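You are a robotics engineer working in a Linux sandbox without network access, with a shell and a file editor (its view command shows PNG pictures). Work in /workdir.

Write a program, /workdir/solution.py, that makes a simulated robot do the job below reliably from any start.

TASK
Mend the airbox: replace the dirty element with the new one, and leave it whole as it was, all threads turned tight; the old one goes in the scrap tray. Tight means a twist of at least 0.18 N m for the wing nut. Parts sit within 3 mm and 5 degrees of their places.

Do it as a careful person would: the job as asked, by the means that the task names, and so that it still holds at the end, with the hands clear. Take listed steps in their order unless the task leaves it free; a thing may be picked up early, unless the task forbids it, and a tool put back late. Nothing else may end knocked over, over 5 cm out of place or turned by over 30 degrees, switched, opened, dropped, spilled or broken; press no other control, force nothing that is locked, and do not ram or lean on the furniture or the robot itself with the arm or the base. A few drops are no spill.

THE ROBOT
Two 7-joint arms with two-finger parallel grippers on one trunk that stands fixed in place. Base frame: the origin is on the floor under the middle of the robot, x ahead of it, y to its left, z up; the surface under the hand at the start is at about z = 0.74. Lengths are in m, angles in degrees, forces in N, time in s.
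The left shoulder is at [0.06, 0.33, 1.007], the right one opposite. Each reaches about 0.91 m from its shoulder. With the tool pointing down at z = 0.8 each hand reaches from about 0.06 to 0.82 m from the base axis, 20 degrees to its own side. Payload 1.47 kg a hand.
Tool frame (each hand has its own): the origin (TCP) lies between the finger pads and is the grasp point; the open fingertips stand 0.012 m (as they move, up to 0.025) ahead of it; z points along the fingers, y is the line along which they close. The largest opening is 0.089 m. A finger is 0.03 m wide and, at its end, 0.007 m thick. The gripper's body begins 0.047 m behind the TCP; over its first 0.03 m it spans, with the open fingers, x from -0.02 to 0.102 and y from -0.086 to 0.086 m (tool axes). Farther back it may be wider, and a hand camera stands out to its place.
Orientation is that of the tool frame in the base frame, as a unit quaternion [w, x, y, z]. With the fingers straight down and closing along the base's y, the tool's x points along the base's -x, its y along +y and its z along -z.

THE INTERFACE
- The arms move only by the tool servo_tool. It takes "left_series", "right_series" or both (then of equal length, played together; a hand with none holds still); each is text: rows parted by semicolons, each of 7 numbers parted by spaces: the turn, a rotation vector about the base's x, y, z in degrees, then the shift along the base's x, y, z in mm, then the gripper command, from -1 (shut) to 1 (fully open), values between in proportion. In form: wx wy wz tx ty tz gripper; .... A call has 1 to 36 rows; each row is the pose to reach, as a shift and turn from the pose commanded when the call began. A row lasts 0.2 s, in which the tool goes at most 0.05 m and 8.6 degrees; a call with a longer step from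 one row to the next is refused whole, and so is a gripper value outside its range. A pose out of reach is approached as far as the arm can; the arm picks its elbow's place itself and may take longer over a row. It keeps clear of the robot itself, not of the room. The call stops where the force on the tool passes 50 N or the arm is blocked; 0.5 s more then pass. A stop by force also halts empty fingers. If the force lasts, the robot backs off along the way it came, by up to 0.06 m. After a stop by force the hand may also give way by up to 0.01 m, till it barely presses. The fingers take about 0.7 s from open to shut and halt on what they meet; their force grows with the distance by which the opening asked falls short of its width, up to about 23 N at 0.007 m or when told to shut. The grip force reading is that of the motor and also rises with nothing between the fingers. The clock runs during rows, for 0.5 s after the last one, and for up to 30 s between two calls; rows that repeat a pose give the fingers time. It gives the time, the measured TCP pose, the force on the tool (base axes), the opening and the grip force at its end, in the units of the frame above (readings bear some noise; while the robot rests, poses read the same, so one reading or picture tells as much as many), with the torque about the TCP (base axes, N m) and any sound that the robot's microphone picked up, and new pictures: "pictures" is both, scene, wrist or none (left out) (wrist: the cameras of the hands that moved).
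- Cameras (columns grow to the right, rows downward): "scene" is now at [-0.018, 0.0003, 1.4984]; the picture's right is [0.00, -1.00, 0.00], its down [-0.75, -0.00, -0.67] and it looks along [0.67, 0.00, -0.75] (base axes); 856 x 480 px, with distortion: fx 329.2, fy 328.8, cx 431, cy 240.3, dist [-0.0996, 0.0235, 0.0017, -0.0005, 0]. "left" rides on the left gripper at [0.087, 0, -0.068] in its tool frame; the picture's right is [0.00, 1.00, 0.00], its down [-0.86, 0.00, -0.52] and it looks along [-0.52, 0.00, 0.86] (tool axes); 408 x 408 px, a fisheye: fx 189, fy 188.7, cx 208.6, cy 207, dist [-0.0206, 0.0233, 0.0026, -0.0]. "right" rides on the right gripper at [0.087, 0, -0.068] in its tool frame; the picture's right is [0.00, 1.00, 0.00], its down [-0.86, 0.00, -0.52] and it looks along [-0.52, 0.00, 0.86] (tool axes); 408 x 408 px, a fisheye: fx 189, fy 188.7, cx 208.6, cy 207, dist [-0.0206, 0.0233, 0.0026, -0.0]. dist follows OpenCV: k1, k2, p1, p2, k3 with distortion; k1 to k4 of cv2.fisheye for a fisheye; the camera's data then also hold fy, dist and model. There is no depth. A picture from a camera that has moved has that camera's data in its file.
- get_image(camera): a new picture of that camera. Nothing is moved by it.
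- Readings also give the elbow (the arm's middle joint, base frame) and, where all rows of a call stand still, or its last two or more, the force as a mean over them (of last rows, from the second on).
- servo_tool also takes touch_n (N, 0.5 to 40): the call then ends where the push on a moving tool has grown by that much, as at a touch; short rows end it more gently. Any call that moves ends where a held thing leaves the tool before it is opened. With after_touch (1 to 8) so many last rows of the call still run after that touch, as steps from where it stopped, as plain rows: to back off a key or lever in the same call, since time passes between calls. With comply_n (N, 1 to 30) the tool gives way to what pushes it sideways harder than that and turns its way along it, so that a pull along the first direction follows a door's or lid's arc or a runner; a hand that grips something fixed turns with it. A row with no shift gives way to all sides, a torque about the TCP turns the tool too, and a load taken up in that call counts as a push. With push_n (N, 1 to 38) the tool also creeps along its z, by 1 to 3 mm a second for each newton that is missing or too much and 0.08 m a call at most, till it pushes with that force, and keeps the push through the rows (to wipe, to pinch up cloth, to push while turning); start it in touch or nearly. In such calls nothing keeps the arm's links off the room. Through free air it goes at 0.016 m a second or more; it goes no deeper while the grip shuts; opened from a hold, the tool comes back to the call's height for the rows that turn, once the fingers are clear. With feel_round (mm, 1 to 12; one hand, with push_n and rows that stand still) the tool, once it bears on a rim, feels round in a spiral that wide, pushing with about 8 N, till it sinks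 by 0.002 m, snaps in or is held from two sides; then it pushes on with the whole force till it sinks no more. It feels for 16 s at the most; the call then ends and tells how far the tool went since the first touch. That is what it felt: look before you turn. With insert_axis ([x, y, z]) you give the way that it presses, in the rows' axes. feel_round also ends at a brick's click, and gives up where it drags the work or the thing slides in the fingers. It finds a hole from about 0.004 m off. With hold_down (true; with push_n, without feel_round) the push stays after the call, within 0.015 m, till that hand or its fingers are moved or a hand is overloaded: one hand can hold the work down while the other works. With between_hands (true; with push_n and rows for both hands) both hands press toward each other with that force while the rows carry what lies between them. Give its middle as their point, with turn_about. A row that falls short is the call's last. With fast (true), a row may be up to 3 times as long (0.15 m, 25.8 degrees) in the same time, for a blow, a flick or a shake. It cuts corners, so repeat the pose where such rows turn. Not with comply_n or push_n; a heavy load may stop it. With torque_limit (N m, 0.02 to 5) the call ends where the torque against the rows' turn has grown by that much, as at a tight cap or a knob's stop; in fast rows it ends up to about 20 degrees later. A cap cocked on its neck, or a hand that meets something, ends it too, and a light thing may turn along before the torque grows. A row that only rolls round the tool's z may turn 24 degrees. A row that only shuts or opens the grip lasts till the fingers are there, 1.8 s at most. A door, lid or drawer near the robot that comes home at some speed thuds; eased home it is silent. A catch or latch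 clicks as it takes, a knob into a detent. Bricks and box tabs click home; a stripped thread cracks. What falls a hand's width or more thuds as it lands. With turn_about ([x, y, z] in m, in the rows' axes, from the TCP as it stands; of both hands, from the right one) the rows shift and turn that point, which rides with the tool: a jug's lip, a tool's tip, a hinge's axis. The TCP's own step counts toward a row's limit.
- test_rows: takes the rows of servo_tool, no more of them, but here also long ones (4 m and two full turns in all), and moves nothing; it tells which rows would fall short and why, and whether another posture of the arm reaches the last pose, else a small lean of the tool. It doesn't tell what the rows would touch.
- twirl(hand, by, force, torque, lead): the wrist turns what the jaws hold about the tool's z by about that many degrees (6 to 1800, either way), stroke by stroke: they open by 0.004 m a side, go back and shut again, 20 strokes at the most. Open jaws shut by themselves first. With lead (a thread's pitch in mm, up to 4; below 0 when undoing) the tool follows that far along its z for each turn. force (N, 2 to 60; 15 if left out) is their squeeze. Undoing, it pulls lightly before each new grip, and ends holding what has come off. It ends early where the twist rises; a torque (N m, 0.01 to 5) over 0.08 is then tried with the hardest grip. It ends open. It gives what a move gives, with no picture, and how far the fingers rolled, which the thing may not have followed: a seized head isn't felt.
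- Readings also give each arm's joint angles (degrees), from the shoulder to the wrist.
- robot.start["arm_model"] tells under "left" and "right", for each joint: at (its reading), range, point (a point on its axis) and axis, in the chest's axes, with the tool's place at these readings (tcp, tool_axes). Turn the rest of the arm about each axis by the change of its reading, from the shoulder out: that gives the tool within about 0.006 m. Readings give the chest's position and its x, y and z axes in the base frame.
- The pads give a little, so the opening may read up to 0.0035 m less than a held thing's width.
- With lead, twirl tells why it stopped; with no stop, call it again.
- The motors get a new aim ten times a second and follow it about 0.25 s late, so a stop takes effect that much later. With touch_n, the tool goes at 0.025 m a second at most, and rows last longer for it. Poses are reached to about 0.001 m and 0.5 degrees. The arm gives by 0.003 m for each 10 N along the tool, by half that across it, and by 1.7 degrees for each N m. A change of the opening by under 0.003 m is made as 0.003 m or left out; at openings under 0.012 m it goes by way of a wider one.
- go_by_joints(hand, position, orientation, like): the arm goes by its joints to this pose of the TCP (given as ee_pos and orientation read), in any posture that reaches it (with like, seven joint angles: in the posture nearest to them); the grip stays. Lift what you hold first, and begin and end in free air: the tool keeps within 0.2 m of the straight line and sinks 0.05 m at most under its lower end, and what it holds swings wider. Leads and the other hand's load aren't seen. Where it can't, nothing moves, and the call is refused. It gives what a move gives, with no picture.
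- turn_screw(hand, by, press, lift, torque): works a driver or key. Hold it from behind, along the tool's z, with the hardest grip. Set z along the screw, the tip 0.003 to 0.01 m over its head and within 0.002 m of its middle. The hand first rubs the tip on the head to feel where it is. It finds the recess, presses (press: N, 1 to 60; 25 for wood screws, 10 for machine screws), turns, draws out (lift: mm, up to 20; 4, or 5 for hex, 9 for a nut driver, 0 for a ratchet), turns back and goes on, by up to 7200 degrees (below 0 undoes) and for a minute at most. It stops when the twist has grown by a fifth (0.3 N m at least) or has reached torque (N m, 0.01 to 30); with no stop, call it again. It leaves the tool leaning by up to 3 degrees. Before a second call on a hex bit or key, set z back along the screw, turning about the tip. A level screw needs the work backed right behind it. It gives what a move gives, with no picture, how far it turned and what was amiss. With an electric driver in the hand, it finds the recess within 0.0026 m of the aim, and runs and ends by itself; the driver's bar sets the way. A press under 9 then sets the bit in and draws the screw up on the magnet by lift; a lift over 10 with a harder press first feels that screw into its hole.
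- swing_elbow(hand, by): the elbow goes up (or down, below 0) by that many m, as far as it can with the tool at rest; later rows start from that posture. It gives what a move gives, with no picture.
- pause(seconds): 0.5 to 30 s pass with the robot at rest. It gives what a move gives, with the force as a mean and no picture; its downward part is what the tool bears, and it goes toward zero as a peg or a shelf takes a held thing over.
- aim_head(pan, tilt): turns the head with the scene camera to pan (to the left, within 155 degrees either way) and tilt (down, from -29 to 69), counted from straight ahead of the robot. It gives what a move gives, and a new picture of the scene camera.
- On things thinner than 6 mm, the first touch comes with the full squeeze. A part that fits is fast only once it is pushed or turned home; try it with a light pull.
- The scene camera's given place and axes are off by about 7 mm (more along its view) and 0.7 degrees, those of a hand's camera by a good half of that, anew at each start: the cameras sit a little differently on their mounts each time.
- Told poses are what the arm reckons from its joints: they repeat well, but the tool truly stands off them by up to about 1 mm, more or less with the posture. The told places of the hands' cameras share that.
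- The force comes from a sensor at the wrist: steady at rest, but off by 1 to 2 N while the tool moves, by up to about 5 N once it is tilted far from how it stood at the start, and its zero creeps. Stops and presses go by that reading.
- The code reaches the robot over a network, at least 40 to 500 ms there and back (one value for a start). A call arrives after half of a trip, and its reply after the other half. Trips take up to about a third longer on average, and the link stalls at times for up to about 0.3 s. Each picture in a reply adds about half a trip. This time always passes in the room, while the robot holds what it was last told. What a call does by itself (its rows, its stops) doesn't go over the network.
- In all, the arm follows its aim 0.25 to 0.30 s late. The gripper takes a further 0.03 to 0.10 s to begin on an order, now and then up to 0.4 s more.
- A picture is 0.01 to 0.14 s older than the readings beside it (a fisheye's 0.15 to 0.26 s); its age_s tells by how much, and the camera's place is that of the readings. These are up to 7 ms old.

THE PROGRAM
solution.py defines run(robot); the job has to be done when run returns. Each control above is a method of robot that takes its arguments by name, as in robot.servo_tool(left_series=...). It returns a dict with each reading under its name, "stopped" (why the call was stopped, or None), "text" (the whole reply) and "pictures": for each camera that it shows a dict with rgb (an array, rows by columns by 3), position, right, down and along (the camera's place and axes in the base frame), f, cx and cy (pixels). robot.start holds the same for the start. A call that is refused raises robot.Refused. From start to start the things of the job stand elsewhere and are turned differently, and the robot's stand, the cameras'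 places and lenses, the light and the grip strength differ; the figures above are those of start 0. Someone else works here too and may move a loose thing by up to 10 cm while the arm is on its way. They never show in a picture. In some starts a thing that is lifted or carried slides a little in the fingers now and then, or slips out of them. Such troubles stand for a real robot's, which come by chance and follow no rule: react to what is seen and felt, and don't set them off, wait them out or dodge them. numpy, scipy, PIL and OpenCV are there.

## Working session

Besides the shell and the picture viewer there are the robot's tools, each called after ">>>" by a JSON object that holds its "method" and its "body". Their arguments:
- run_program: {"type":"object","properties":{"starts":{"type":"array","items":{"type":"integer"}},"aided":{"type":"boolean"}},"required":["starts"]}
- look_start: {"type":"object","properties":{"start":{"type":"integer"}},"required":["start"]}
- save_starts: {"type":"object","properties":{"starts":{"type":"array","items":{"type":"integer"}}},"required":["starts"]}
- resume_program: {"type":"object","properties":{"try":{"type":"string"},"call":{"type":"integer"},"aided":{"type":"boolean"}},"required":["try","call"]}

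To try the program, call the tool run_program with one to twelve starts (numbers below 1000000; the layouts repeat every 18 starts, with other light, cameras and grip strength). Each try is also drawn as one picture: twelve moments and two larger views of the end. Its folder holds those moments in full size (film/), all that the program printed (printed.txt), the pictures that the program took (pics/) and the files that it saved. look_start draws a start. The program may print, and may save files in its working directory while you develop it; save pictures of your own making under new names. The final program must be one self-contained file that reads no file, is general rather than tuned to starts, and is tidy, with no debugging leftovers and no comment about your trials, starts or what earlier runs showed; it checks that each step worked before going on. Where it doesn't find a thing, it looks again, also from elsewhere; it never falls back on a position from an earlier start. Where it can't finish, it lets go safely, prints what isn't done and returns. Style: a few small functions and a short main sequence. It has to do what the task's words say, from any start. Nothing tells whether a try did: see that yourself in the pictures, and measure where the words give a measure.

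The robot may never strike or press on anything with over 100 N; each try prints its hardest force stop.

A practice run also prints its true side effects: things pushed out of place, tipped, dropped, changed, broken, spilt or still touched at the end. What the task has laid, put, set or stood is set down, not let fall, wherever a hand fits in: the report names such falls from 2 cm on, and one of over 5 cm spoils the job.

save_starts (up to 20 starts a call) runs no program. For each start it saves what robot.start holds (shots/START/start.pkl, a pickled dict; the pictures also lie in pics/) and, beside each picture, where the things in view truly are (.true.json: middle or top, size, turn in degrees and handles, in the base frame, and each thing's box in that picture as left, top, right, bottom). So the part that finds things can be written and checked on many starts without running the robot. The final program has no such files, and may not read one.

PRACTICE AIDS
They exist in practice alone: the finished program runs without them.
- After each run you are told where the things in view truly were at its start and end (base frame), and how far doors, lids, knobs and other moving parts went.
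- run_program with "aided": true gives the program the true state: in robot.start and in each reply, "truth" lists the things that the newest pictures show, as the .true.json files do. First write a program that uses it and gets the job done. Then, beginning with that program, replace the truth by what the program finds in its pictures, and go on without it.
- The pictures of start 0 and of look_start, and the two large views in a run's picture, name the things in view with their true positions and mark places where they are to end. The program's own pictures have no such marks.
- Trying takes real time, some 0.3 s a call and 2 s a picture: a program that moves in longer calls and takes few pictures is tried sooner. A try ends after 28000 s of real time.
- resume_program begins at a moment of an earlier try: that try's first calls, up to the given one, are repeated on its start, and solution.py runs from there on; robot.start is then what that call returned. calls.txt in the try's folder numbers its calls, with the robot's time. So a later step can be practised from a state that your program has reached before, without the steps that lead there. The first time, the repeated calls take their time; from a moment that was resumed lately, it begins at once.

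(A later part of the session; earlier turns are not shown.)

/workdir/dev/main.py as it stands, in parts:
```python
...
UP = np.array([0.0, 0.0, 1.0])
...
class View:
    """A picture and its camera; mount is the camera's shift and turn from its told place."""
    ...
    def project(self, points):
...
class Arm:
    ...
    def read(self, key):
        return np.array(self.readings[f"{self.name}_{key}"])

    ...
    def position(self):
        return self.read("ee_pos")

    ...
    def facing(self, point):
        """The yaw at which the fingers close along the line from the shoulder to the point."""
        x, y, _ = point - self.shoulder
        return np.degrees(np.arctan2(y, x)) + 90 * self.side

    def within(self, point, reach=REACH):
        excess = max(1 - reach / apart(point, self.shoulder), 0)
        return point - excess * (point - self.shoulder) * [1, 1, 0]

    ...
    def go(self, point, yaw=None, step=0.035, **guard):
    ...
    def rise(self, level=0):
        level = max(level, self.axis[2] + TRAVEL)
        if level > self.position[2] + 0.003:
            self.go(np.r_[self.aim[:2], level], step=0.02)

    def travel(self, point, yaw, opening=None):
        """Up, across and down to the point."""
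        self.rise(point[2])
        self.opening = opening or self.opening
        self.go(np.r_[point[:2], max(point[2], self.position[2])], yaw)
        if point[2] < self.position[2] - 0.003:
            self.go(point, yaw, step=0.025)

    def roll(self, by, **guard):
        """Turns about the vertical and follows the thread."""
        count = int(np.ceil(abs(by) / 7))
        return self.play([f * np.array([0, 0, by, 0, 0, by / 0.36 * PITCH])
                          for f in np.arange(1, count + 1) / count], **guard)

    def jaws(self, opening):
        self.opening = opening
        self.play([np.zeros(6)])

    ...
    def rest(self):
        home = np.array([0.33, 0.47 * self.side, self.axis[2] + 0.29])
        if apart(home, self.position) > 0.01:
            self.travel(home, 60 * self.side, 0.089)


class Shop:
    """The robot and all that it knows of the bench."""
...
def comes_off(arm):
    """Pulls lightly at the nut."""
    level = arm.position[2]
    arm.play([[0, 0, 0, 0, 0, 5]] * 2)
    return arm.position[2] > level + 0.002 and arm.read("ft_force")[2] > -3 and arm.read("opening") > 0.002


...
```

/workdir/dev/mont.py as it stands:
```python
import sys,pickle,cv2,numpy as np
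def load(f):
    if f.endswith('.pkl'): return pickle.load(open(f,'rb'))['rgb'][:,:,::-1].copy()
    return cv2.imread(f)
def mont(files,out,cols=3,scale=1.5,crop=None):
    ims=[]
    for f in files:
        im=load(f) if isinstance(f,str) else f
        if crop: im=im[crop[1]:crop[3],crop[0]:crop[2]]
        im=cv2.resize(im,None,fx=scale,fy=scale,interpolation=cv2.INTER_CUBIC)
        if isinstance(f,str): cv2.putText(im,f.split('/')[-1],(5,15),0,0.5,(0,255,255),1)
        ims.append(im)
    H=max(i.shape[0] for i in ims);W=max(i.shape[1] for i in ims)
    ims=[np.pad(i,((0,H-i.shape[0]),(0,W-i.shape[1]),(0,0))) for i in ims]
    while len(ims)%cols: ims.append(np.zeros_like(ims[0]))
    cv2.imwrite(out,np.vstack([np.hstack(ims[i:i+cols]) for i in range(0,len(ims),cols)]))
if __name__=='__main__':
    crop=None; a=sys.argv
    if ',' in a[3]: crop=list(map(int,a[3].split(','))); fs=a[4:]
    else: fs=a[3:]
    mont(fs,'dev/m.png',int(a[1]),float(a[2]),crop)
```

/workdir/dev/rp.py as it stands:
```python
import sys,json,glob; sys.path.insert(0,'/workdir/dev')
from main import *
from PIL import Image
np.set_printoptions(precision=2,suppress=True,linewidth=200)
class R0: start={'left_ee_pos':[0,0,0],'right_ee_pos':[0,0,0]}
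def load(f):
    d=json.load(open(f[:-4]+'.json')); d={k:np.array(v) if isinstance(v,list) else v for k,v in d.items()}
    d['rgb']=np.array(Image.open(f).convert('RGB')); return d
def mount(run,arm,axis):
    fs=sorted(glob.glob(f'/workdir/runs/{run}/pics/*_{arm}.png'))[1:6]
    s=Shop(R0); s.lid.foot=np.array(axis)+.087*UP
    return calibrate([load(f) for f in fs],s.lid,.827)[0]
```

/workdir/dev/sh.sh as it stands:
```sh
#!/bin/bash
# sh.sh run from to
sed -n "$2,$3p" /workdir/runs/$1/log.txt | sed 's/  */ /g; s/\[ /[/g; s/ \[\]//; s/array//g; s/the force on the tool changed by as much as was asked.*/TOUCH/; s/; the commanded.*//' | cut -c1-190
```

```bash
cd /workdir; cat > dev/e1.py <<'E'

def run(robot):
    shop=Shop(robot); L,Rr=shop.arms
    def st(tag,a=L):
        print(tag,a.position.round(3),'yaw %.0f'%a.yaw,'elbow',a.read('elbow'),a.read('joint angles').round())
    def sw(by,a=L):
        a.readings=robot.swing_elbow(hand=a.name,by=by); st('swing %s %s'%(by,a.readings['stopped']),a); print('   ',a.readings['text'][:160].replace('\n',' | '))
    st('start')
    try:
        L.rest(); st('rest'); Rr.rest(); st('rrest',Rr)
        shop.airbox[:2]=[.575,-.1]
        stand=L.within(shop.airbox,.64)
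        for turn, height in ((0, 0.23), (0, 0.165), (90, 0.165), (90, 0.23), (180, 0.19)):
            L.go(stand + height * UP, L.facing(stand) + turn); st('tour')
        L.rise(1.03); st('rise')
        sw(.2)
        L.go(np.array([.45,.15,1.03]),140); st('half')
        sw(.2)
        L.go(np.array([.33,.40,1.03]),60); st('rest')
        sw(.2)
        L.travel(np.array([.512,.126,.80]),66); st('new')
        L.travel(np.array([.53,-.063,.90]),50); st('box')
        L.rise(1.03); st('rise')
        sw(.2)
        L.go(np.array([.33,.40,1.03]),60); st('rest')
        sw(.2)
    except Exception as e: print('EXC',e); st('end')
E
cat dev/main.py dev/e1.py > solution.py
```

```text
(no output)
```

>>> {"method": "run_program", "body": {"starts": [23], "aided": true}}

```text
start 23: the program ran to its end; ended at 55 s after 24 calls; force stops 0; side effects: none; picture: runs/015_start23/film.png
truly, at the start (base frame, m): new element middle [0.569, 0.103, 0.764], turned -56.0 degrees; airbox lid middle [0.575, -0.1, 0.839], turned -90.0 degrees; wing nut middle [0.575, -0.1, 0.861], turned -90.0 degrees; dirty element middle [0.575, -0.1, 0.808], turned -90.0 degrees; scrap tray top [0.595, -0.36, 0.744], turned -90.0 degrees
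truly, at the end (base frame, m): new element middle [0.569, 0.103, 0.764], turned -56.0 degrees; airbox lid middle [0.575, -0.1, 0.839], turned -90.0 degrees; wing nut middle [0.575, -0.1, 0.861], turned -90.0 degrees; dirty element middle [0.575, -0.1, 0.808], turned -90.0 degrees; scrap tray top [0.595, -0.36, 0.744], turned -90.0 degrees; scrap tray middle [0.595, -0.36, 0.755], turned -90.0 degrees
0 elbow [0.234  0.1991 1.21  ] [ 35.  37.   6.  76.  -4.  68. -88.]
tour [ 0.552 -0.08   0.905] yaw 140 elbow [0.217  0.177  1.2089] [ 47.  37. -10.  75.   6.  68.  -4.]
tour [ 0.551 -0.08   0.97 ] yaw 140 elbow [0.215 0.183 1.215] [ 46.  36. -10.  67.   6.  78.  -3.]
tour [ 0.551 -0.08   0.929] yaw 230 elbow [0.199  0.1589 1.2072] [ 57.  38. -25.  72.  16.  73.  82.]
rise [ 0.551 -0.08   1.03 ] yaw 230 elbow [0.2121 0.1659 1.2039] [ 53.  39. -25.  54.  16.  90.  83.]
swing 0.2 None [ 0.551 -0.08   1.03 ] yaw 230 elbow [0.2121 0.1659 1.2039] [ 53.  39. -25.  54.  16.  90.  83.]
    clock: 26.0 | left_ee_pos: [0.5513, -0.08, 1.0296] | left_orientation: [0.0, 0.906, 0.424, -0.001] | left_ft_force: [-0.1, 0.1, 0.1] | left_torque: [-0.02, -0.01, 0.0] | 
half [0.45 0.15 1.03] yaw 140 elbow [0.0721 0.3481 1.3041] [ 50. -11. -23. 117.  -4.  73. -12.]
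swing 0.2 None [0.45 0.15 1.03] yaw 140 elbow [0.0721 0.3481 1.3041] [ 50. -10. -23. 117.  -4.  73. -12.]
    clock: 30.1 | left_ee_pos: [0.4501, 0.1501, 1.0299] | left_orientation: [0.001, 0.94, -0.34, 0.001] | left_ft_force: [0.1, 0.0, 0.1] | left_torque: [0.0, 0.01, -0.01] | l
rest [0.33  0.4   1.029] yaw 60 elbow [-0.0681  0.526   1.192 ] [ 49. -59. -40. 138. -34.  93. -97.]
swing 0.2 None [0.33 0.4  1.03] yaw 60 elbow [-0.0959  0.371   1.2569] [   9.  -42.  -17.  141.  -12.   80. -122.]
    clock: 34.5 | left_ee_pos: [0.3303, 0.3999, 1.0297] | left_orientation: [0.001, -0.5, 0.866, 0.001] | left_ft_force: [0.2, 0.0, 0.0] | left_torque: [-0.01, 0.01, -0.01]
new [0.511 0.126 0.799] yaw 66 elbow [0.1939 0.273  1.2669] [ 22.  19.   2. 123.  -1.  38. -89.]
box [ 0.53  -0.063  0.9  ] yaw 50 elbow [0.222 0.22  1.231] [ 31.  31.  11.  86.  -6.  63. -87.]
rise [ 0.53  -0.063  1.03 ] yaw 50 elbow [0.2122 0.2189 1.2379] [ 34.  29.  10.  68.  -5.  84. -88.]
swing 0.2 None [ 0.53  -0.062  1.029] yaw 50 elbow [0.2122 0.2189 1.2379] [ 34.  29.  10.  68.  -5.  84. -88.]
    clock: 49.5 | left_ee_pos: [0.5301, -0.0625, 1.0294] | left_orientation: [0.002, -0.421, 0.907, 0.001] | left_ft_force: [0.3, 0.2, -0.2] | left_torque: [-0.03, 0.04, 0.
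rest [0.33 0.4  1.03] yaw 60 elbow [-0.0949  0.367   1.2579] [   8.  -42.  -17.  141.  -11.   81. -122.]
swing 0.2 None [0.33 0.4  1.03] yaw 60 elbow [-0.0908  0.3351  1.2631] [  -2.  -41.  -10.  141.   -6.   80. -127.]
    clock: 54.5 | left_ee_pos: [0.3297, 0.4, 1.0296] | left_orientation: [-0.002, -0.502, 0.865, 0.0] | left_ft_force: [0.2, 0.3, -0.1] | left_torque: [-0.04, 0.02, 0.0] | le
```

```bash
cd /workdir; n=$(grep -n 'STEP fasten' runs/014_start16/log.txt | cut -d: -f1); dev/sh.sh 014_start16 $n $((n+26)) | cut -c1-175; echo; n=$(grep -n 'STEP fasten' runs/014_start14/log.txt | cut -d: -f1); dev/sh.sh 014_start14 $((n+8)) $((n+42)) | cut -c1-175;  ls runs/014_start16/pics | grep png | tail -42 | head -14 | tr '\n' ' '
```

```text
STEP fasten_nut [([576.4, 1.1, 740. ]), ([574.6, -0.1, 740. ])] [115.7 -329.2 740. ]
402 l [574.6 -0.3 1030.5] d [-0.1 -0.3 0.5] yaw 57 op 60.0 F [0. 0.1 -0.3] Tz 0.0 J7 -67.5 
407 l [329.2 470.3 1030.4] d [-0.8 0.3 -0.1] yaw 60 op 88.7 F [0. -0.1 -0.1] Tz 0.0 J7 -92.6 
410 r [168.5 -363.9 1030. ] d [52.8 -34.7 -0.1] yaw -82 op 58.7 F [0. -0.1 -0.2] Tz -0.01 J7 -138.3 
411 r [166.3 -362.8 1024.8] d [50.6 -33.6 94.8] yaw -82 op 58.7 F [-0.2 0.3 -0.1] Tz 0.01 J7 -137.9 
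 SEE wing nut False reach 0.003 q 0.00 [115.7 -329.2 740. ] lean 0.0 ang 50 ('err', ([-259.3, -211.2, 4.5]), -133.0, 116)
 SEE wing nut False reach 0.07 q 0.00 [115.7 -329.2 740. ] lean 0.0 ang 50 ('err', ([-259.3, -211.2, 4.5]), -133.0, 116)
 SEE wing nut False reach 0.16 q 0.05 [115.7 -329.2 740. ] lean 0.0 ang 50 ('err', ([-259.3, -211.2, 4.5]), -133.0, 116)
413 r [158.8 -360.7 1025.2] d [143.1 -31.5 0.4] yaw -74 op 58.7 F [0. 0.1 -0.2] Tz 0.0 J7 -143.7 
414 r [158.8 -360.7 1025.2] d [143.1 -31.5 95.2] yaw -74 op 58.7 F [0. 0.2 -0.1] Tz 0.0 J7 -143.6 
 SEE wing nut False reach 0.003 q 0.00 [115.7 -329.2 740. ] lean 0.0 ang 50 ('err', ([-259.3, -211.2, 4.5]), -133.0, 116)
 SEE wing nut False reach 0.07 q 0.00 [115.7 -329.2 740. ] lean 0.0 ang 50 ('err', ([-259.3, -211.2, 4.5]), -133.0, 116)
 SEE wing nut False reach 0.16 q 0.07 [115.7 -329.2 740. ] lean 0.0 ang 50 ('err', ([-259.3, -211.2, 4.5]), -133.0, 116)
415 r [158.8 -360.7 1025.2] d [73.1 -151.5 0. ] yaw -74 op 58.7 F [-0.1 0.3 -0.2] Tz 0.0 J7 -143.6 
416 r [158.8 -360.7 1025.2] d [73.1 -151.5 95.2] yaw -74 op 58.7 F [-0.1 0.1 -0.2] Tz 0.0 J7 -143.6 
 SEE wing nut False reach 0.003 q 0.00 [115.7 -329.2 740. ] lean 0.0 ang 50 ('err', ([-259.3, -211.2, 4.5]), -133.0, 116)
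 SEE wing nut False reach 0.07 q 0.00 [115.7 -329.2 740. ] lean 0.0 ang 50 ('err', ([-259.3, -211.2, 4.5]), -133.0, 116)
 SEE wing nut False reach 0.16 q 0.06 [115.7 -329.2 740. ] lean 0.0 ang 50 ('err', ([-259.3, -211.2, 4.5]), -133.0, 116)
417 r [158.8 -360.7 1025.2] d [73.1 88.5 0. ] yaw -74 op 58.7 F [0. 0.2 -0.2] Tz 0.0 J7 -143.6 
418 r [158.8 -360.7 1025.2] d [73.1 88.5 95.2] yaw -74 op 58.7 F [-0.1 0.4 0. ] Tz 0.0 J7 -143.6 
 SEE wing nut False reach 0.003 q 0.00 [115.7 -329.2 740. ] lean 0.0 ang 50 ('err', ([-259.3, -211.2, 4.5]), -133.0, 116)
 SEE wing nut False reach 0.07 q 0.00 [115.7 -329.2 740. ] lean 0.0 ang 50 ('err', ([-259.3, -211.2, 4.5]), -133.0, 116)
 SEE wing nut False reach 0.16 q 0.07 [115.7 -329.2 740. ] lean 0.0 ang 50 ('err', ([-259.3, -211.2, 4.5]), -133.0, 116)
MISHAP the wing nut is not where it was
420 r [158.8 -360.7 1025.2] d [43.1 -31.5 0. ] yaw -74 op 58.7 F [-0.1 0.4 -0.2] Tz 0.0 J7 -143.6 
421 r [158.8 -360.7 1025.2] d [43.1 -31.5 95.2] yaw -74 op 58.7 F [-0.1 0.2 -0.2] Tz 0.01 J7 -143.6 
 SEE wing nut False reach 0.003 q 0.00 [115.7 -329.2 740. ] lean 0.0 ang 50 ('err', ([-259.3, -211.2, 4.5]), -133.0, 116)

382 l [422.2 3.2 768.3] d [-0.6 0.6 -0.5] yaw 60 op 60.4 F [0.1 -0.4 -0.3] Tz -0.01 J7 -30.9 ['touch_n'] nut z 0.75 yaw -30.0 
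 SEE wing nut True reach 0.012 q 0.74 [423.5 3.2 740.8] lean 0.0 ang 148 ('err', ([1.5, 0.2, 1.3]), -30.0, 0)
383 l [422.2 3.2 768.4] d [-0.6 0.6 -0.4] yaw 60 op 37.6 F [-0.1 -0.5 -0.2] Tz -0.02 J7 -30.8 nut z 0.751 yaw -30.0 
 SEE wing nut True reach 0.012 q 0.74 [423.1 3.5 740.8] lean 0.0 ang 154 ('err', ([1.1, 0.5, 0.3]), -30.0, 1)
386 l [422.8 2.7 930.4] d [-0. 0.1 -0.4] yaw 60 op 37.6 F [0.2 -0.5 -0.7] Tz -0.02 J7 -34.7 HELD wing nut err [-0.7 -1.1 -0.3] tilt 1 nut z 0.913 yaw -30.0 
391 l [675.2 99.8 930.5] d [-0.3 0.2 0.1] yaw 240 op 37.6 F [0.1 -0.4 -0.6] Tz -0.02 J7 102.9 HELD wing nut err [1.5 1.3 -0.4] tilt 1 nut z 0.913 yaw 150.0 
392 l [674.8 100. 917.7] d [-0.7 0.4 -0.7] yaw 240 op 37.6 F [0.2 -0.5 -0.5] Tz -0.02 J7 103.9 HELD wing nut err [0.9 1.1 -0.6] tilt 1 nut z 0.9 yaw 150.0 
395 l [675. 99.7 886.5] d [0. 0. 0.] yaw 240 op 37.6 F [0. -0.7 0.4] Tz -0.02 J7 104.8 ['touch_n'] HELD wing nut err [0.9 0.7 -1.4] tilt 4 nut z 0.868 yaw 150.0 13 (left hand)
401 l [675. 99.5 886.4] d [0. -0.2 0.4] yaw 60 op 37.6 F [0.2 -0.7 -0.1] Tz -0.01 J7 -71.7 HELD wing nut err [-0.9 -0.7 -1.3] tilt 3 nut z 0.868 yaw -30.0 
402 l [674.8 99.7 890.4] d [-0.2 0. -0.6] yaw 60 op 37.6 F [0.2 -0.6 -0.7] Tz -0.02 J7 -71.7 HELD wing nut err [-0.7 0.1 -0.3] tilt 3 nut z 0.873 yaw -30.0 
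MISHAP the thread has not taken
403 l [674.5 98.9 930.7] d [-0.5 -0.8 -0.1] yaw 60 op 37.6 F [0.2 -0.5 -0.6] Tz -0.02 J7 -73.5 HELD wing nut err [-1.3 -0.4 -0.6] tilt 4 nut z 0.913 yaw -30.0 
406 l [421.1 2.9 930.3] d [-0.7 0.4 -0.4] yaw 48 op 37.6 F [0.2 -0.6 -0.4] Tz -0.02 J7 -48.3 HELD wing nut err [-0.9 0.1 -0.2] tilt 3 nut z 0.913 yaw -42.0 
408 l [421.5 2.8 800.4] d [-0.3 0.3 -1. ] yaw 48 op 37.6 F [0.1 -0.6 -0.4] Tz -0.02 J7 -44.8 HELD wing nut err [-1.3 0.2 -0.3] tilt 3 nut z 0.783 yaw -42.0 
411 l [421.9 2.3 768.3] d [0. 0. 0.] yaw 48 op 37.6 F [0. -0.6 -0.4] Tz -0.02 J7 -43.9 ['touch_n'] HELD wing nut err [-0.6 -0.5 -0.2] tilt 2 nut z 0.751 yaw -42.0 14 (left han
412 l [422. 2.3 768.3] d [0.1 0. 0. ] yaw 48 op 58.8 F [0.1 -0.5 -0.2] Tz -0.02 J7 -43.9 nut z 0.75 yaw -42.0 
415 l [421.7 2.8 932.1] d [-0.2 0.5 1.3] yaw 48 op 58.8 F [0.1 -0.7 -0.5] Tz -0.02 J7 -48.4 nut z 0.75 yaw -42.0 
416 l [422.8 3.1 932.8] d [0.2 0.6 0.7] yaw 48 op 58.8 F [0. -0.5 -0.5] Tz -0.02 J7 -48.6 nut z 0.75 yaw -42.0 
 SEE wing nut False reach 0.003 q -0.08 [422.6 2.5 740.7] lean 0.0 ang 154 ('err', ([0.6, 0.5, 1.2]), -42.0, 0)
 SEE wing nut False reach 0.07 q -0.01 [422.6 2.5 740.7] lean 0.0 ang 154 ('err', ([0.6, 0.5, 1.2]), -42.0, 0)
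 SEE wing nut True reach 0.16 q 0.60 [422. 1. 740.8] lean 0.0 ang 138 ('err', ([-0. , -1. , 1.3]), -42.0, 0)
417 l [422. 2. 932.7] d [0. 1. -0.1] yaw 48 op 58.8 F [0.2 -0.8 -0.3] Tz -0.02 J7 -48.3 nut z 0.75 yaw -42.0 
419 l [421.4 1.1 814.1] d [-0.6 0.1 0.3] yaw 48 op 58.8 F [0.1 -0.7 -0.2] Tz -0.02 J7 -45.1 nut z 0.75 yaw -42.0 
 SEE wing nut True reach 0.012 q 0.73 [422.8 2.4 740.8] lean 0.0 ang 138 ('err', ([0.8, 0.4, 1.3]), -42.0, 0)
422 l [422.5 2.4 769. ] d [-0.3 -0. 0.2] yaw 48 op 58.8 F [0. -0.7 -0.1] Tz -0.01 J7 -44.0 ['touch_n'] nut z 0.75 yaw -42.0 
 SEE wing nut True reach 0.012 q 0.74 [423.1 3.1 740.8] lean 0.0 ang 132 ('err', ([1.1, 1.1, 1.3]), -42.0, 0)
424 l [422.5 2.4 769.1] d [-0.3 -0. 0.3] yaw 48 op 37.6 F [0. -0.8 -0.3] Tz -0.02 J7 -44.0 nut z 0.751 yaw -42.0 
 SEE wing nut True reach 0.012 q 0.75 [423.5 2.6 740.8] lean 0.0 ang 144 ('err', ([1.5, 0.6, 0.3]), -42.0, 1)
426 l [422.2 2.6 931.1] d [-0.6 0.2 0.3] yaw 48 op 37.6 F [0.1 -0.7 -0.5] Tz -0.02 J7 -48.3 HELD wing nut err [-1.4 -1.2 -0.3] tilt 1 nut z 0.913 yaw -42.0 
432 l [675.8 100.2 931.5] d [0.1 0.3 0.4] yaw 240 op 37.6 F [0.1 -0.6 -0.6] Tz -0.01 J7 100.6 HELD wing nut err [1.2 1.3 -0.7] tilt 1 nut z 0.913 yaw 151.0 
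433 l [675.6 100.7 919.4] d [-0.1 0.8 0.3] yaw 240 op 37.6 F [0.1 -0.8 -0.4] Tz -0.02 J7 100.6 HELD wing nut err [1.5 1.8 -0.6] tilt 1 nut z 0.901 yaw 150.0 
436 l [675.2 99.9 890.4] d [0. 0. 0.] yaw 240 op 37.6 F [0.3 -0.6 -0.4] Tz -0.02 J7 101.8 ['touch_n'] HELD wing nut err [0.9 1.6 -0.6] tilt 4 nut z 0.872 yaw 150.0 12 (left ha
452 l [674.6 99.3 885.1] d [0. 0. 0.] yaw 239 op 37.6 F [-0.4 -0.7 0. ] Tz -0.01 J7 101.7 ['push_n', 'feel_round'] HELD wing nut err [1.5 1.3 -0.3] tilt 0 nut z 0.867 yaw 149.
454 l [674.6 99.3 885.1] d [0. 0. 0.] yaw 239 op 37.6 F [0.6 -0.8 0. ] Tz 0.0 J7 101.7 ['touch_n'] HELD wing nut err [1.5 1.3 -0.3] tilt 0 nut z 0.867 yaw 149.0 4 (left hand):
459 l [674.9 99.7 884.7] d [0.3 0.4 0.1] yaw 59 op 37.6 F [-0.2 0.2 -0.7] Tz 0.02 J7 -73.6 HELD wing nut err [-0.9 -0.4 0.1] tilt 0 nut z 0.867 yaw -31.0 
189_left.png 191_left.png 195_left.png 201_left.png 206_right.png 210_right.png 212_right.png 214_right.png 218_right.png 227_left.png 233_right.png 236_right.png 239_right.png 242_right.png 
```

```bash
cd /workdir; n=$(grep -n 'MISHAP' runs/014_start16/log.txt | head -1| cut -d: -f1); dev/sh.sh 014_start16 $((n-8)) $((n+22)) | cut -c1-185; ls runs/014_start16/pics | grep png | sed -n 14,26p | tr '\n' ' '
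```

```text
240 r [575.1 -0.4 894.5] d [0.4 -0.2 -0.1] yaw -60 op 4.0 F [0.3 0.5 0.2] Tz -0.03 J7 -97.4 nut z 0.867 yaw 120.0 
241 r [575.1 -0.4 894.6] d [0.4 -0.2 -5. ] yaw -60 op 4.0 F [3.5 2. -7.4] Tz -0.01 J7 -97.3 nut z 0.867 yaw 120.0 
243 r [575.1 -0.4 894.7] d [0.4 -0.2 -4.9] yaw -60 op 58.7 F [-0.1 0.1 0.1] Tz 0.0 J7 -97.3 nut z 0.867 yaw 120.0 
248 r [574.9 -0.3 894.5] d [0.1 -0.1 -0.1] yaw -240 op 58.7 F [-0.3 0.3 0.1] Tz 0.01 J7 69.9 nut z 0.867 yaw 120.0 
250 r [574.5 -0. 894.9] d [-0.3 0.2 0.3] yaw -240 op 4.0 F [0.8 0.6 0.3] Tz 0.01 J7 69.8 nut z 0.867 yaw 120.0 
256 r [574.4 0.2 895.3] d [-0.4 0.4 0.2] yaw -60 op 4.0 F [0.1 0.1 0.5] Tz 0.0 J7 -97.6 nut z 0.867 yaw -60.0 
257 r [574.3 -0.4 900.5] d [-0.5 -0.2 0.4] yaw -60 op 4.0 F [-0.1 0.3 -0.3] Tz -0.01 J7 -97.3 nut z 0.873 yaw -60.0 
258 r [574.4 -0.2 929.5] d [-0.4 0. -0.5] yaw -60 op 4.0 F [0.1 0.1 -0.1] Tz 0.01 J7 -96.6 HELD wing nut err [0.9 0. -0. ] tilt 0 nut z 0.902 yaw -60.0 
MISHAP the wing nut slipped out of the fingers
261 r [364.1 -169.9 929.1] d [0. 0. 0.] yaw -150 op 0.0 F [-0.4 0.3 0.4] Tz 0.01 J7 10.4 HELD wing nut err [10.7 52. -155.6] tilt 116 12 (right hand): the held thing left the tool
263 r [364.3 -169.9 928.9] d [0.2 0. -0.2] yaw -150 op 20.8 F [-0.2 0.2 0. ] Tz 0.01 J7 10.3 
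266 r [364.5 -169.3 929.9] d [0.2 0.7 -0.1] yaw -62 op 58.7 F [0. -0.1 0.2] Tz 0.0 J7 -68.5 
 SEE wing nut False reach 0.003 q 0.00 [364.3 -170. 891.1] lean 0.0 ang -60 ('err', ([-10.7, -52. , 155.6]), -133.0, 116)
 SEE wing nut False reach 0.07 q 0.00 [364.3 -170. 891.1] lean 0.0 ang -60 ('err', ([-10.7, -52. , 155.6]), -133.0, 116)
 SEE wing nut False reach 0.16 q 0.12 [364.3 -170. 891.1] lean 0.0 ang -60 ('err', ([-10.7, -52. , 155.6]), -133.0, 116)
268 r [264.7 -170.2 930.2] d [0.4 -0.2 0.2] yaw -52 op 58.7 F [0.1 0.1 0.2] Tz 0.01 J7 -66.0 
 SEE wing nut False reach 0.003 q 0.00 [364.3 -170. 891.1] lean 0.0 ang -60 ('err', ([-10.7, -52. , 155.6]), -133.0, 116)
 SEE wing nut False reach 0.07 q 0.00 [364.3 -170. 891.1] lean 0.0 ang -60 ('err', ([-10.7, -52. , 155.6]), -133.0, 116)
 SEE wing nut True reach 0.16 q 0.35 [115.7 -329.2 740. ] lean 0.0 ang 50 ('err', ([-259.3, -211.2, 4.5]), -133.0, 116)
STEP remove_lid [([576.4, 1.1, 740. ]), ([574.6, -0.1, 740. ])] [115.7 -329.2 740. ]
272 r [575.4 -0.3 929.6] d [0.2 0.2 -0.6] yaw -57 op 58.7 F [-0.1 0.3 -0.2] Tz 0.0 J7 -106.7 
 SEE lid True reach 0.16 q 0.84 0.97 [575.3 -0.2 827.5] lean 0.6 ang 0 ('err', ([0.3, -0.2, 0.5]), -90.0, 0)
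273 r [575.3 -0.2 929.8] d [-0.3 -0.1 0.2] yaw -58 op 58.7 F [-0.2 0.4 0. ] Tz 0.0 J7 -106.2 
274 r [575.6 0. 907.2] d [-0. 0.1 -0.3] yaw -58 op 58.7 F [-0.3 0.1 0.2] Tz 0.0 J7 -106.7 
 SEE lid True reach 0.012 q 0.81 0.86 [575. -0.2 827.1] lean 0.5 ang 0 ('err', ([-0. , -0.2, 0.1]), -90.0, 0)
277 r [575.4 0.3 862. ] d [0.2 0.4 -0.1] yaw -57 op 58.7 F [0.1 0.3 0.1] Tz 0.02 J7 -108.6 ['touch_n'] 
 SEE lid True reach 0.012 q 0.68 0.81 [575. -0.2 827.3] lean 0.1 ang 0 ('err', ([0. , -0.2, 0.3]), -90.0, 0)
280 r [575.4 0.3 862.2] d [0.2 0.4 0.1] yaw -57 op 38.5 F [0.2 0. 0.1] Tz 0.02 J7 -108.6 
 SEE lid True reach 0.012 q 0.63 0.79 [575.7 0.1 827.2] lean 0.2 ang 0 ('err', ([-0.3, 0.1, 0.2]), -90.0, 0)
282 r [575.2 -0. 929.8] d [-0. 0.1 -0.2] yaw -57 op 38.5 F [-0.1 0.2 -2.3] Tz 0.01 J7 -106.9 HELD lid err [-0.5 -0.1 -0.8] tilt 0 
284 r [365.3 22. 929.7] d [-0.2 0.2 -0.1] yaw -41 op 38.5 F [-0.1 0.2 -2.2] Tz 0.01 J7 -92.0 HELD lid err [0.5 -0.4 0.3] tilt 1 
034_right.png 042_right.png 044_right.png 129_scene.png 134_right.png 136_right.png 139_right.png 142_right.png 144_right.png 146_right.png 147_scene.png 155_right.png 158_right.png 
```

```bash
cd /workdir; grep -n ' 25[5-9]\.\| 26[0-9]\.' runs/014_start16/calls.txt; grep 'STEP remove_nut' runs/014_start16/log.txt | sed 's/np.float64//g'; cat > dev/e2.py <<'E'

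def run(robot):
    np.set_printoptions(precision=1,suppress=True,linewidth=200)
    shop=Shop(robot); L,Rr=shop.arms
    Rr.opening=0
    def tr(r):
        for t in r.get('truth') or []:
            if t['name']=='wing nut': return t
    print(tr(robot.get_image(camera='right')))
    p0=Rr.position; goal=np.array([.3641,-.1699,.93])
    for f in np.arange(1,12)/11:
        try: Rr.go(p0+f*(goal-p0),-60-90*f)
        except Mishap as e: print(e)
        r=robot.get_image(camera='right'); t=tr(r)
        print(round(r['clock'],1),Rr.position*1000,Rr.read('opening')*1000,t and ((np.array(t['centre'])-Rr.position)*1000,t['tilt']))
E
cat dev/main.py dev/e2.py > solution.py
```

```text
98:98 255.6 s servo_tool
99:99 256.7 s servo_tool
100:100 256.9 s get_image
101:101 258.5 s servo_tool
102:102 261.4 s servo_tool
103:103 262.8 s servo_tool
104:104 265.9 s servo_tool
105:105 266.1 s get_image
106:106 267.9 s servo_tool
107:107 268.1 s get_image
STEP remove_nut [array([576.4,   1.1, 740. ]), array([575.2,  -0.5, 740. ])] [[(-0.00226), (0.00086), (-0.01091), (0.00375), (0.00224), (0.00124)], [(0.00088), (0.00255), (-0.00461), (0.01008), (-0.00608), (-0.00013)]] [575.2  -0.5 851. ]
```

>>> {"method": "resume_program", "body": {"try": "014_start16", "call": 101, "aided": true}}

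```text
start 16: the program crashed; ended at 261 s after 3 calls; force stops 0; side effects: cleaner nut is still touched; picture: runs/016_start16/film.png
truly, at the start (base frame, m): new element middle [0.483, 0.215, 0.764], turned -33.0 degrees; airbox lid middle [0.575, 0.0, 0.839], turned -90.0 degrees; wing nut middle [0.575, 0.0, 0.861], turned -90.0 degrees; dirty element middle [0.575, 0.0, 0.808], turned -90.0 degrees; scrap tray top [0.595, -0.26, 0.744], turned -90.0 degrees; scrap tray middle [0.595, -0.26, 0.755], turned -90.0 degrees; leaflet middle [0.811, 0.098, 0.873], turned -95.0 degrees
truly, at the end (base frame, m): new element middle [0.483, 0.215, 0.764], turned -33.0 degrees; airbox lid middle [0.575, 0.0, 0.839], turned -90.0 degrees; wing nut middle [0.555, -0.016, 0.902], turned -68.0 degrees; dirty element middle [0.575, 0.0, 0.808], turned -90.0 degrees; scrap tray top [0.595, -0.26, 0.744], turned -90.0 degrees; leaflet middle [0.811, 0.098, 0.873], turned -95.0 degrees; scrap tray middle [0.595, -0.26, 0.755], turned -90.0 degrees
{'name': 'wing nut', 'centre': [0.575, 0.0, 0.902], 'size': [0.038, 0.022, 0.021], 'yaw': -60.0, 'tilt': 0, 'foot_top_z': [0.891, 0.913]}
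Traceback (most recent call last):
  File "solution.py", line 753, in run
    print(round(r['clock'],1),Rr.position*1000,Rr.read('opening')*1000,t and ((np.array(t['centre'])-Rr.position)*1000,t['tilt']))
                ~^^^^^^^^^
KeyError: 'clock'
```

```bash
cd /workdir; sed -i "s/round(r\['clock'\],1)/round(Rr.readings['clock'],1)/" dev/e2.py; cat dev/main.py dev/e2.py > solution.py
```

```text
(no output)
```

>>> {"method": "resume_program", "body": {"try": "014_start16", "call": 101, "aided": true}}

```text
start 16: the program ran to its end; ended at 276 s after 23 calls; force stops 0; side effects: none; picture: runs/017_start16/film.png
truly, at the start (base frame, m): new element middle [0.483, 0.215, 0.764], turned -33.0 degrees; airbox lid middle [0.575, 0.0, 0.839], turned -90.0 degrees; wing nut middle [0.575, 0.0, 0.861], turned -90.0 degrees; dirty element middle [0.575, 0.0, 0.808], turned -90.0 degrees; scrap tray top [0.595, -0.26, 0.744], turned -90.0 degrees; scrap tray middle [0.595, -0.26, 0.755], turned -90.0 degrees; leaflet middle [0.811, 0.098, 0.873], turned -95.0 degrees
truly, at the end (base frame, m): new element middle [0.483, 0.215, 0.764], turned -33.0 degrees; airbox lid middle [0.575, 0.0, 0.839], turned -90.0 degrees; wing nut middle [0.458, -0.094, 0.75], turned -113.0 degrees; dirty element middle [0.575, 0.0, 0.808], turned -90.0 degrees; scrap tray top [0.595, -0.26, 0.744], turned -90.0 degrees; scrap tray middle [0.595, -0.26, 0.755], turned -90.0 degrees
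{'name': 'wing nut', 'centre': [0.575, 0.0, 0.902], 'size': [0.038, 0.022, 0.021], 'yaw': -60.0, 'tilt': 0, 'foot_top_z': [0.891, 0.913]}
260.1 [555.5 -16.1 930.1] 4.0 (array([ -0.5,   0.1, -28.1]), 0)
261.5 [536.3 -31.3 929.8] 4.0 (array([  0.7,   0.3, -27.8]), 0)
262.9 [517.  -46.4 929.5] 4.0 (array([  0. ,   0.4, -27.5]), 0)
264.7 [498.3 -62.  929.8] 4.0 (array([  0.7,   0. , -27.8]), 0)
266.3 [479.6 -77.3 929.7] 4.0 (array([  0.4,   0.3, -29.7]), 1)
stopped in row 2 (right hand): the held thing left the tool; the commanded pose is now the measured one
267.8 [459.9 -92.4 929.7] 0.0 (array([  -1.9,   -1.6, -179.7]), 0)
269.2 [ 440.2 -108.   929.9] 0.0 (array([  17.8,   14. , -179.9]), 0)
270.6 [ 421.6 -123.7  929.9] 0.0 (array([  36.4,   29.7, -179.9]), 0)
272.2 [ 402.6 -139.   930. ] 0.0 (array([  55.4,   45. , -180. ]), 0)
273.6 [ 383.9 -154.1  929.2] 0.0 (array([  74.1,   60.1, -179.2]), 0)
275.3 [ 364.3 -169.8  929.5] 0.0 (array([  93.7,   75.8, -179.5]), 0)
```

```bash
cd /workdir; sed -n 94,99p runs/014_start16/calls.txt; cat > dev/e3.py <<'E'

def run(robot):
    np.set_printoptions(precision=1,suppress=True,linewidth=200)
    shop=Shop(robot); L,Rr=shop.arms
    Rr.opening=0.059
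    def tr(r):
        for t in r.get('truth') or []:
            if t['name']=='wing nut': return t
    def st():
        r=robot.get_image(camera='right'); t=tr(r)
        print(round(Rr.readings['clock'],1),Rr.position*1000,Rr.read('opening')*1000,Rr.read('ft_force'),t and ((np.array(t['centre'])-Rr.position)*1000,t['tilt']))
    st()
    Rr.go(Rr.position-[0,0,.002]); Rr.jaws(0); st()
    Rr.roll(180); print(comes_off(Rr)); st(); Rr.rise()
    p0=Rr.position; goal=np.array([.3641,-.1699,.93])
    for f in np.arange(1,12)/11:
        try: Rr.go(p0+f*(goal-p0),-60-90*f)
        except Mishap as e: print(e)
        st()
E
cat dev/main.py dev/e3.py > solution.py
```

```text
94 241.1 s servo_tool
95 242.8 s servo_tool
96 248.1 s servo_tool
97 249.7 s servo_tool
98 255.6 s servo_tool
99 256.7 s servo_tool
```

>>> {"method": "resume_program", "body": {"try": "014_start16", "call": 96, "aided": true}}

```text
start 16: the program ran to its end; ended at 277 s after 30 calls; force stops 0; side effects: none; picture: runs/018_start16/film.png
truly, at the start (base frame, m): new element middle [0.483, 0.215, 0.764], turned -33.0 degrees; airbox lid middle [0.575, 0.0, 0.839], turned -90.0 degrees; wing nut middle [0.575, 0.0, 0.861], turned -90.0 degrees; dirty element middle [0.575, 0.0, 0.808], turned -90.0 degrees; scrap tray top [0.595, -0.26, 0.744], turned -90.0 degrees; scrap tray middle [0.595, -0.26, 0.755], turned -90.0 degrees; leaflet middle [0.811, 0.098, 0.873], turned -95.0 degrees
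truly, at the end (base frame, m): new element middle [0.483, 0.215, 0.764], turned -33.0 degrees; airbox lid middle [0.575, 0.0, 0.839], turned -90.0 degrees; wing nut middle [0.419, -0.121, 0.75], turned -127.0 degrees; dirty element middle [0.575, 0.0, 0.808], turned -90.0 degrees; scrap tray top [0.595, -0.26, 0.744], turned -90.0 degrees; scrap tray middle [0.595, -0.26, 0.755], turned -90.0 degrees
248.1 [574.8  -0.4 894.5] 58.7 [-0.3  0.3  0.1] (array([  0.2,   0.4, -27.5]), 0)
251.1 [575.   -0.1 892.7] 4.0 [1.  0.9 0.2] (array([  0. ,   0.1, -25.7]), 0)
True
258.4 [574.3  -0.3 898.2] 4.0 [ 0.1 -0.1 -0.1] (array([  0.7,   0.3, -26.2]), 0)
261.4 [555.3 -15.4 930. ] 4.0 [0.1 0.5 0. ] (array([  0.7,   0.4, -26. ]), 0)
262.8 [536.1 -31.4 929.9] 4.0 [-0.1  0.2 -0.2] (array([ -0.1,   0.4, -25.9]), 1)
264.4 [516.6 -46.5 929.5] 4.0 [ 0.1  0.3 -0.1] (array([  0.4,   0.5, -25.5]), 0)
265.9 [497.6 -62.6 930.6] 4.0 [ 0.1  0.2 -0.2] (array([  0.4,   0.6, -25.6]), 0)
267.4 [478.7 -77.1 929.7] 4.0 [ 0.1  0.4 -0.1] (array([  0.3,   0.1, -25.7]), 0)
269.0 [459.2 -92.3 930. ] 4.0 [-0.2  0.2  0.4] (array([  0.8,   0.3, -25. ]), 0)
270.4 [ 440.5 -107.7  930. ] 4.0 [-0.2  0.4 -0.2] (array([  0.5,  -0.3, -26. ]), 0)
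stopped in row 3 (right hand): the held thing left the tool; the commanded pose is now the measured one
272.1 [ 421.5 -123.4  930. ] 0.0 [-0.3  0.3  0.1] (array([  -2.5,    2.4, -180. ]), 0)
273.5 [ 402.1 -139.5  930. ] 0.0 [-0.1  0.3  0. ] (array([  16.9,   18.5, -180. ]), 0)
274.9 [ 382.9 -153.9  930.3] 0.0 [-0.1  0.2  0.2] (array([  36.1,   32.9, -180.3]), 0)
276.5 [ 364.3 -170.2  930.4] 0.0 [-0.1  0.3  0.1] (array([  54.7,   49.2, -180.4]), 0)
```

```bash
cd /workdir; cat > dev/e4.py <<'E'

import pickle
def run(robot):
    np.set_printoptions(precision=1,suppress=True,linewidth=200)
    shop=Shop(robot); L,Rr=shop.arms
    Rr.opening=0.059; P=[]
    def st():
        r=robot.get_image(camera='right'); p=dict(r['pictures']['right']); p['truth']=r.get('truth'); P.append(p)
        print([t for t in r['truth'] if t['name']=='wing nut'])
    c=np.array([.375,-.118,.74])
    for h,y in ((.19,-60),(.073,-43),(.035,-43),(.073,-133),(.073,-223),(.035,-223)):
        Rr.go(c+h*UP,y); st()
    pickle.dump(P,open('data.pkl','wb'))
E
cat dev/main.py dev/e4.py > solution.py
```

```text
(no output)
```

>>> {"method": "resume_program", "body": {"try": "014_start16", "call": 103, "aided": true}}

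```text
start 16: the program ran to its end; ended at 278 s after 12 calls; force stops 0; side effects: none; picture: runs/019_start16/film.png
truly, at the start (base frame, m): new element middle [0.483, 0.215, 0.764], turned -33.0 degrees; airbox lid middle [0.575, 0.0, 0.839], turned -90.0 degrees; wing nut middle [0.575, 0.0, 0.861], turned -90.0 degrees; dirty element middle [0.575, 0.0, 0.808], turned -90.0 degrees; scrap tray top [0.595, -0.26, 0.744], turned -90.0 degrees; scrap tray middle [0.595, -0.26, 0.755], turned -90.0 degrees; leaflet middle [0.811, 0.098, 0.873], turned -95.0 degrees
truly, at the end (base frame, m): new element middle [0.483, 0.215, 0.764], turned -33.0 degrees; airbox lid middle [0.575, 0.0, 0.839], turned -90.0 degrees; wing nut middle [0.364, -0.172, 0.75], turned -149.0 degrees; dirty element middle [0.575, 0.0, 0.808], turned -90.0 degrees; scrap tray top [0.595, -0.26, 0.744], turned -90.0 degrees; scrap tray middle [0.595, -0.26, 0.755], turned -90.0 degrees
[{'name': 'wing nut', 'centre': [0.364, -0.172, 0.75], 'size': [0.038, 0.022, 0.021], 'yaw': -149.0, 'tilt': 0, 'foot_top_z': [0.74, 0.761]}]
[{'name': 'wing nut', 'centre': [0.364, -0.172, 0.75], 'size': [0.038, 0.022, 0.021], 'yaw': -149.0, 'tilt': 0, 'foot_top_z': [0.74, 0.761]}]
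[{'name': 'wing nut', 'centre': [0.364, -0.172, 0.75], 'size': [0.038, 0.022, 0.021], 'yaw': -149.0, 'tilt': 0, 'foot_top_z': [0.74, 0.761]}]
[{'name': 'wing nut', 'centre': [0.364, -0.172, 0.75], 'size': [0.038, 0.022, 0.021], 'yaw': -149.0, 'tilt': 0, 'foot_top_z': [0.74, 0.761]}]
[{'name': 'wing nut', 'centre': [0.364, -0.172, 0.75], 'size': [0.038, 0.022, 0.021], 'yaw': -149.0, 'tilt': 0, 'foot_top_z': [0.74, 0.761]}]
[{'name': 'wing nut', 'centre': [0.364, -0.172, 0.75], 'size': [0.038, 0.022, 0.021], 'yaw': -149.0, 'tilt': 0, 'foot_top_z': [0.74, 0.761]}]
```

```bash
cd /workdir; python3 - <<'E'
import sys; sys.path.insert(0,'dev')
from rp import *; import pickle
from mont import mont
P=pickle.load(open('runs/019_start16/data.pkl','rb'))
m=np.array([0.00088,0.00255,-0.00461,0.01008,-0.00608,-0.00013]); ims=[]
for p in P:
    u=View(p,m).project(np.array([.375,-.118,.746])).round().astype(int)
    ims.append(cv2.resize(p['rgb'][u[1]-40:u[1]+40,u[0]-40:u[0]+40,::-1].copy(),None,fx=5,fy=5,interpolation=cv2.INTER_CUBIC))
ims.append(P[0]['rgb'][:400,:400,::-1].copy()); ims.append(load('runs/014_start16/pics/136_right.png')['rgb'][:400,:400,::-1].copy())
mont(ims,'dev/m.png',4,1)
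E
```

```text
(no output)
```

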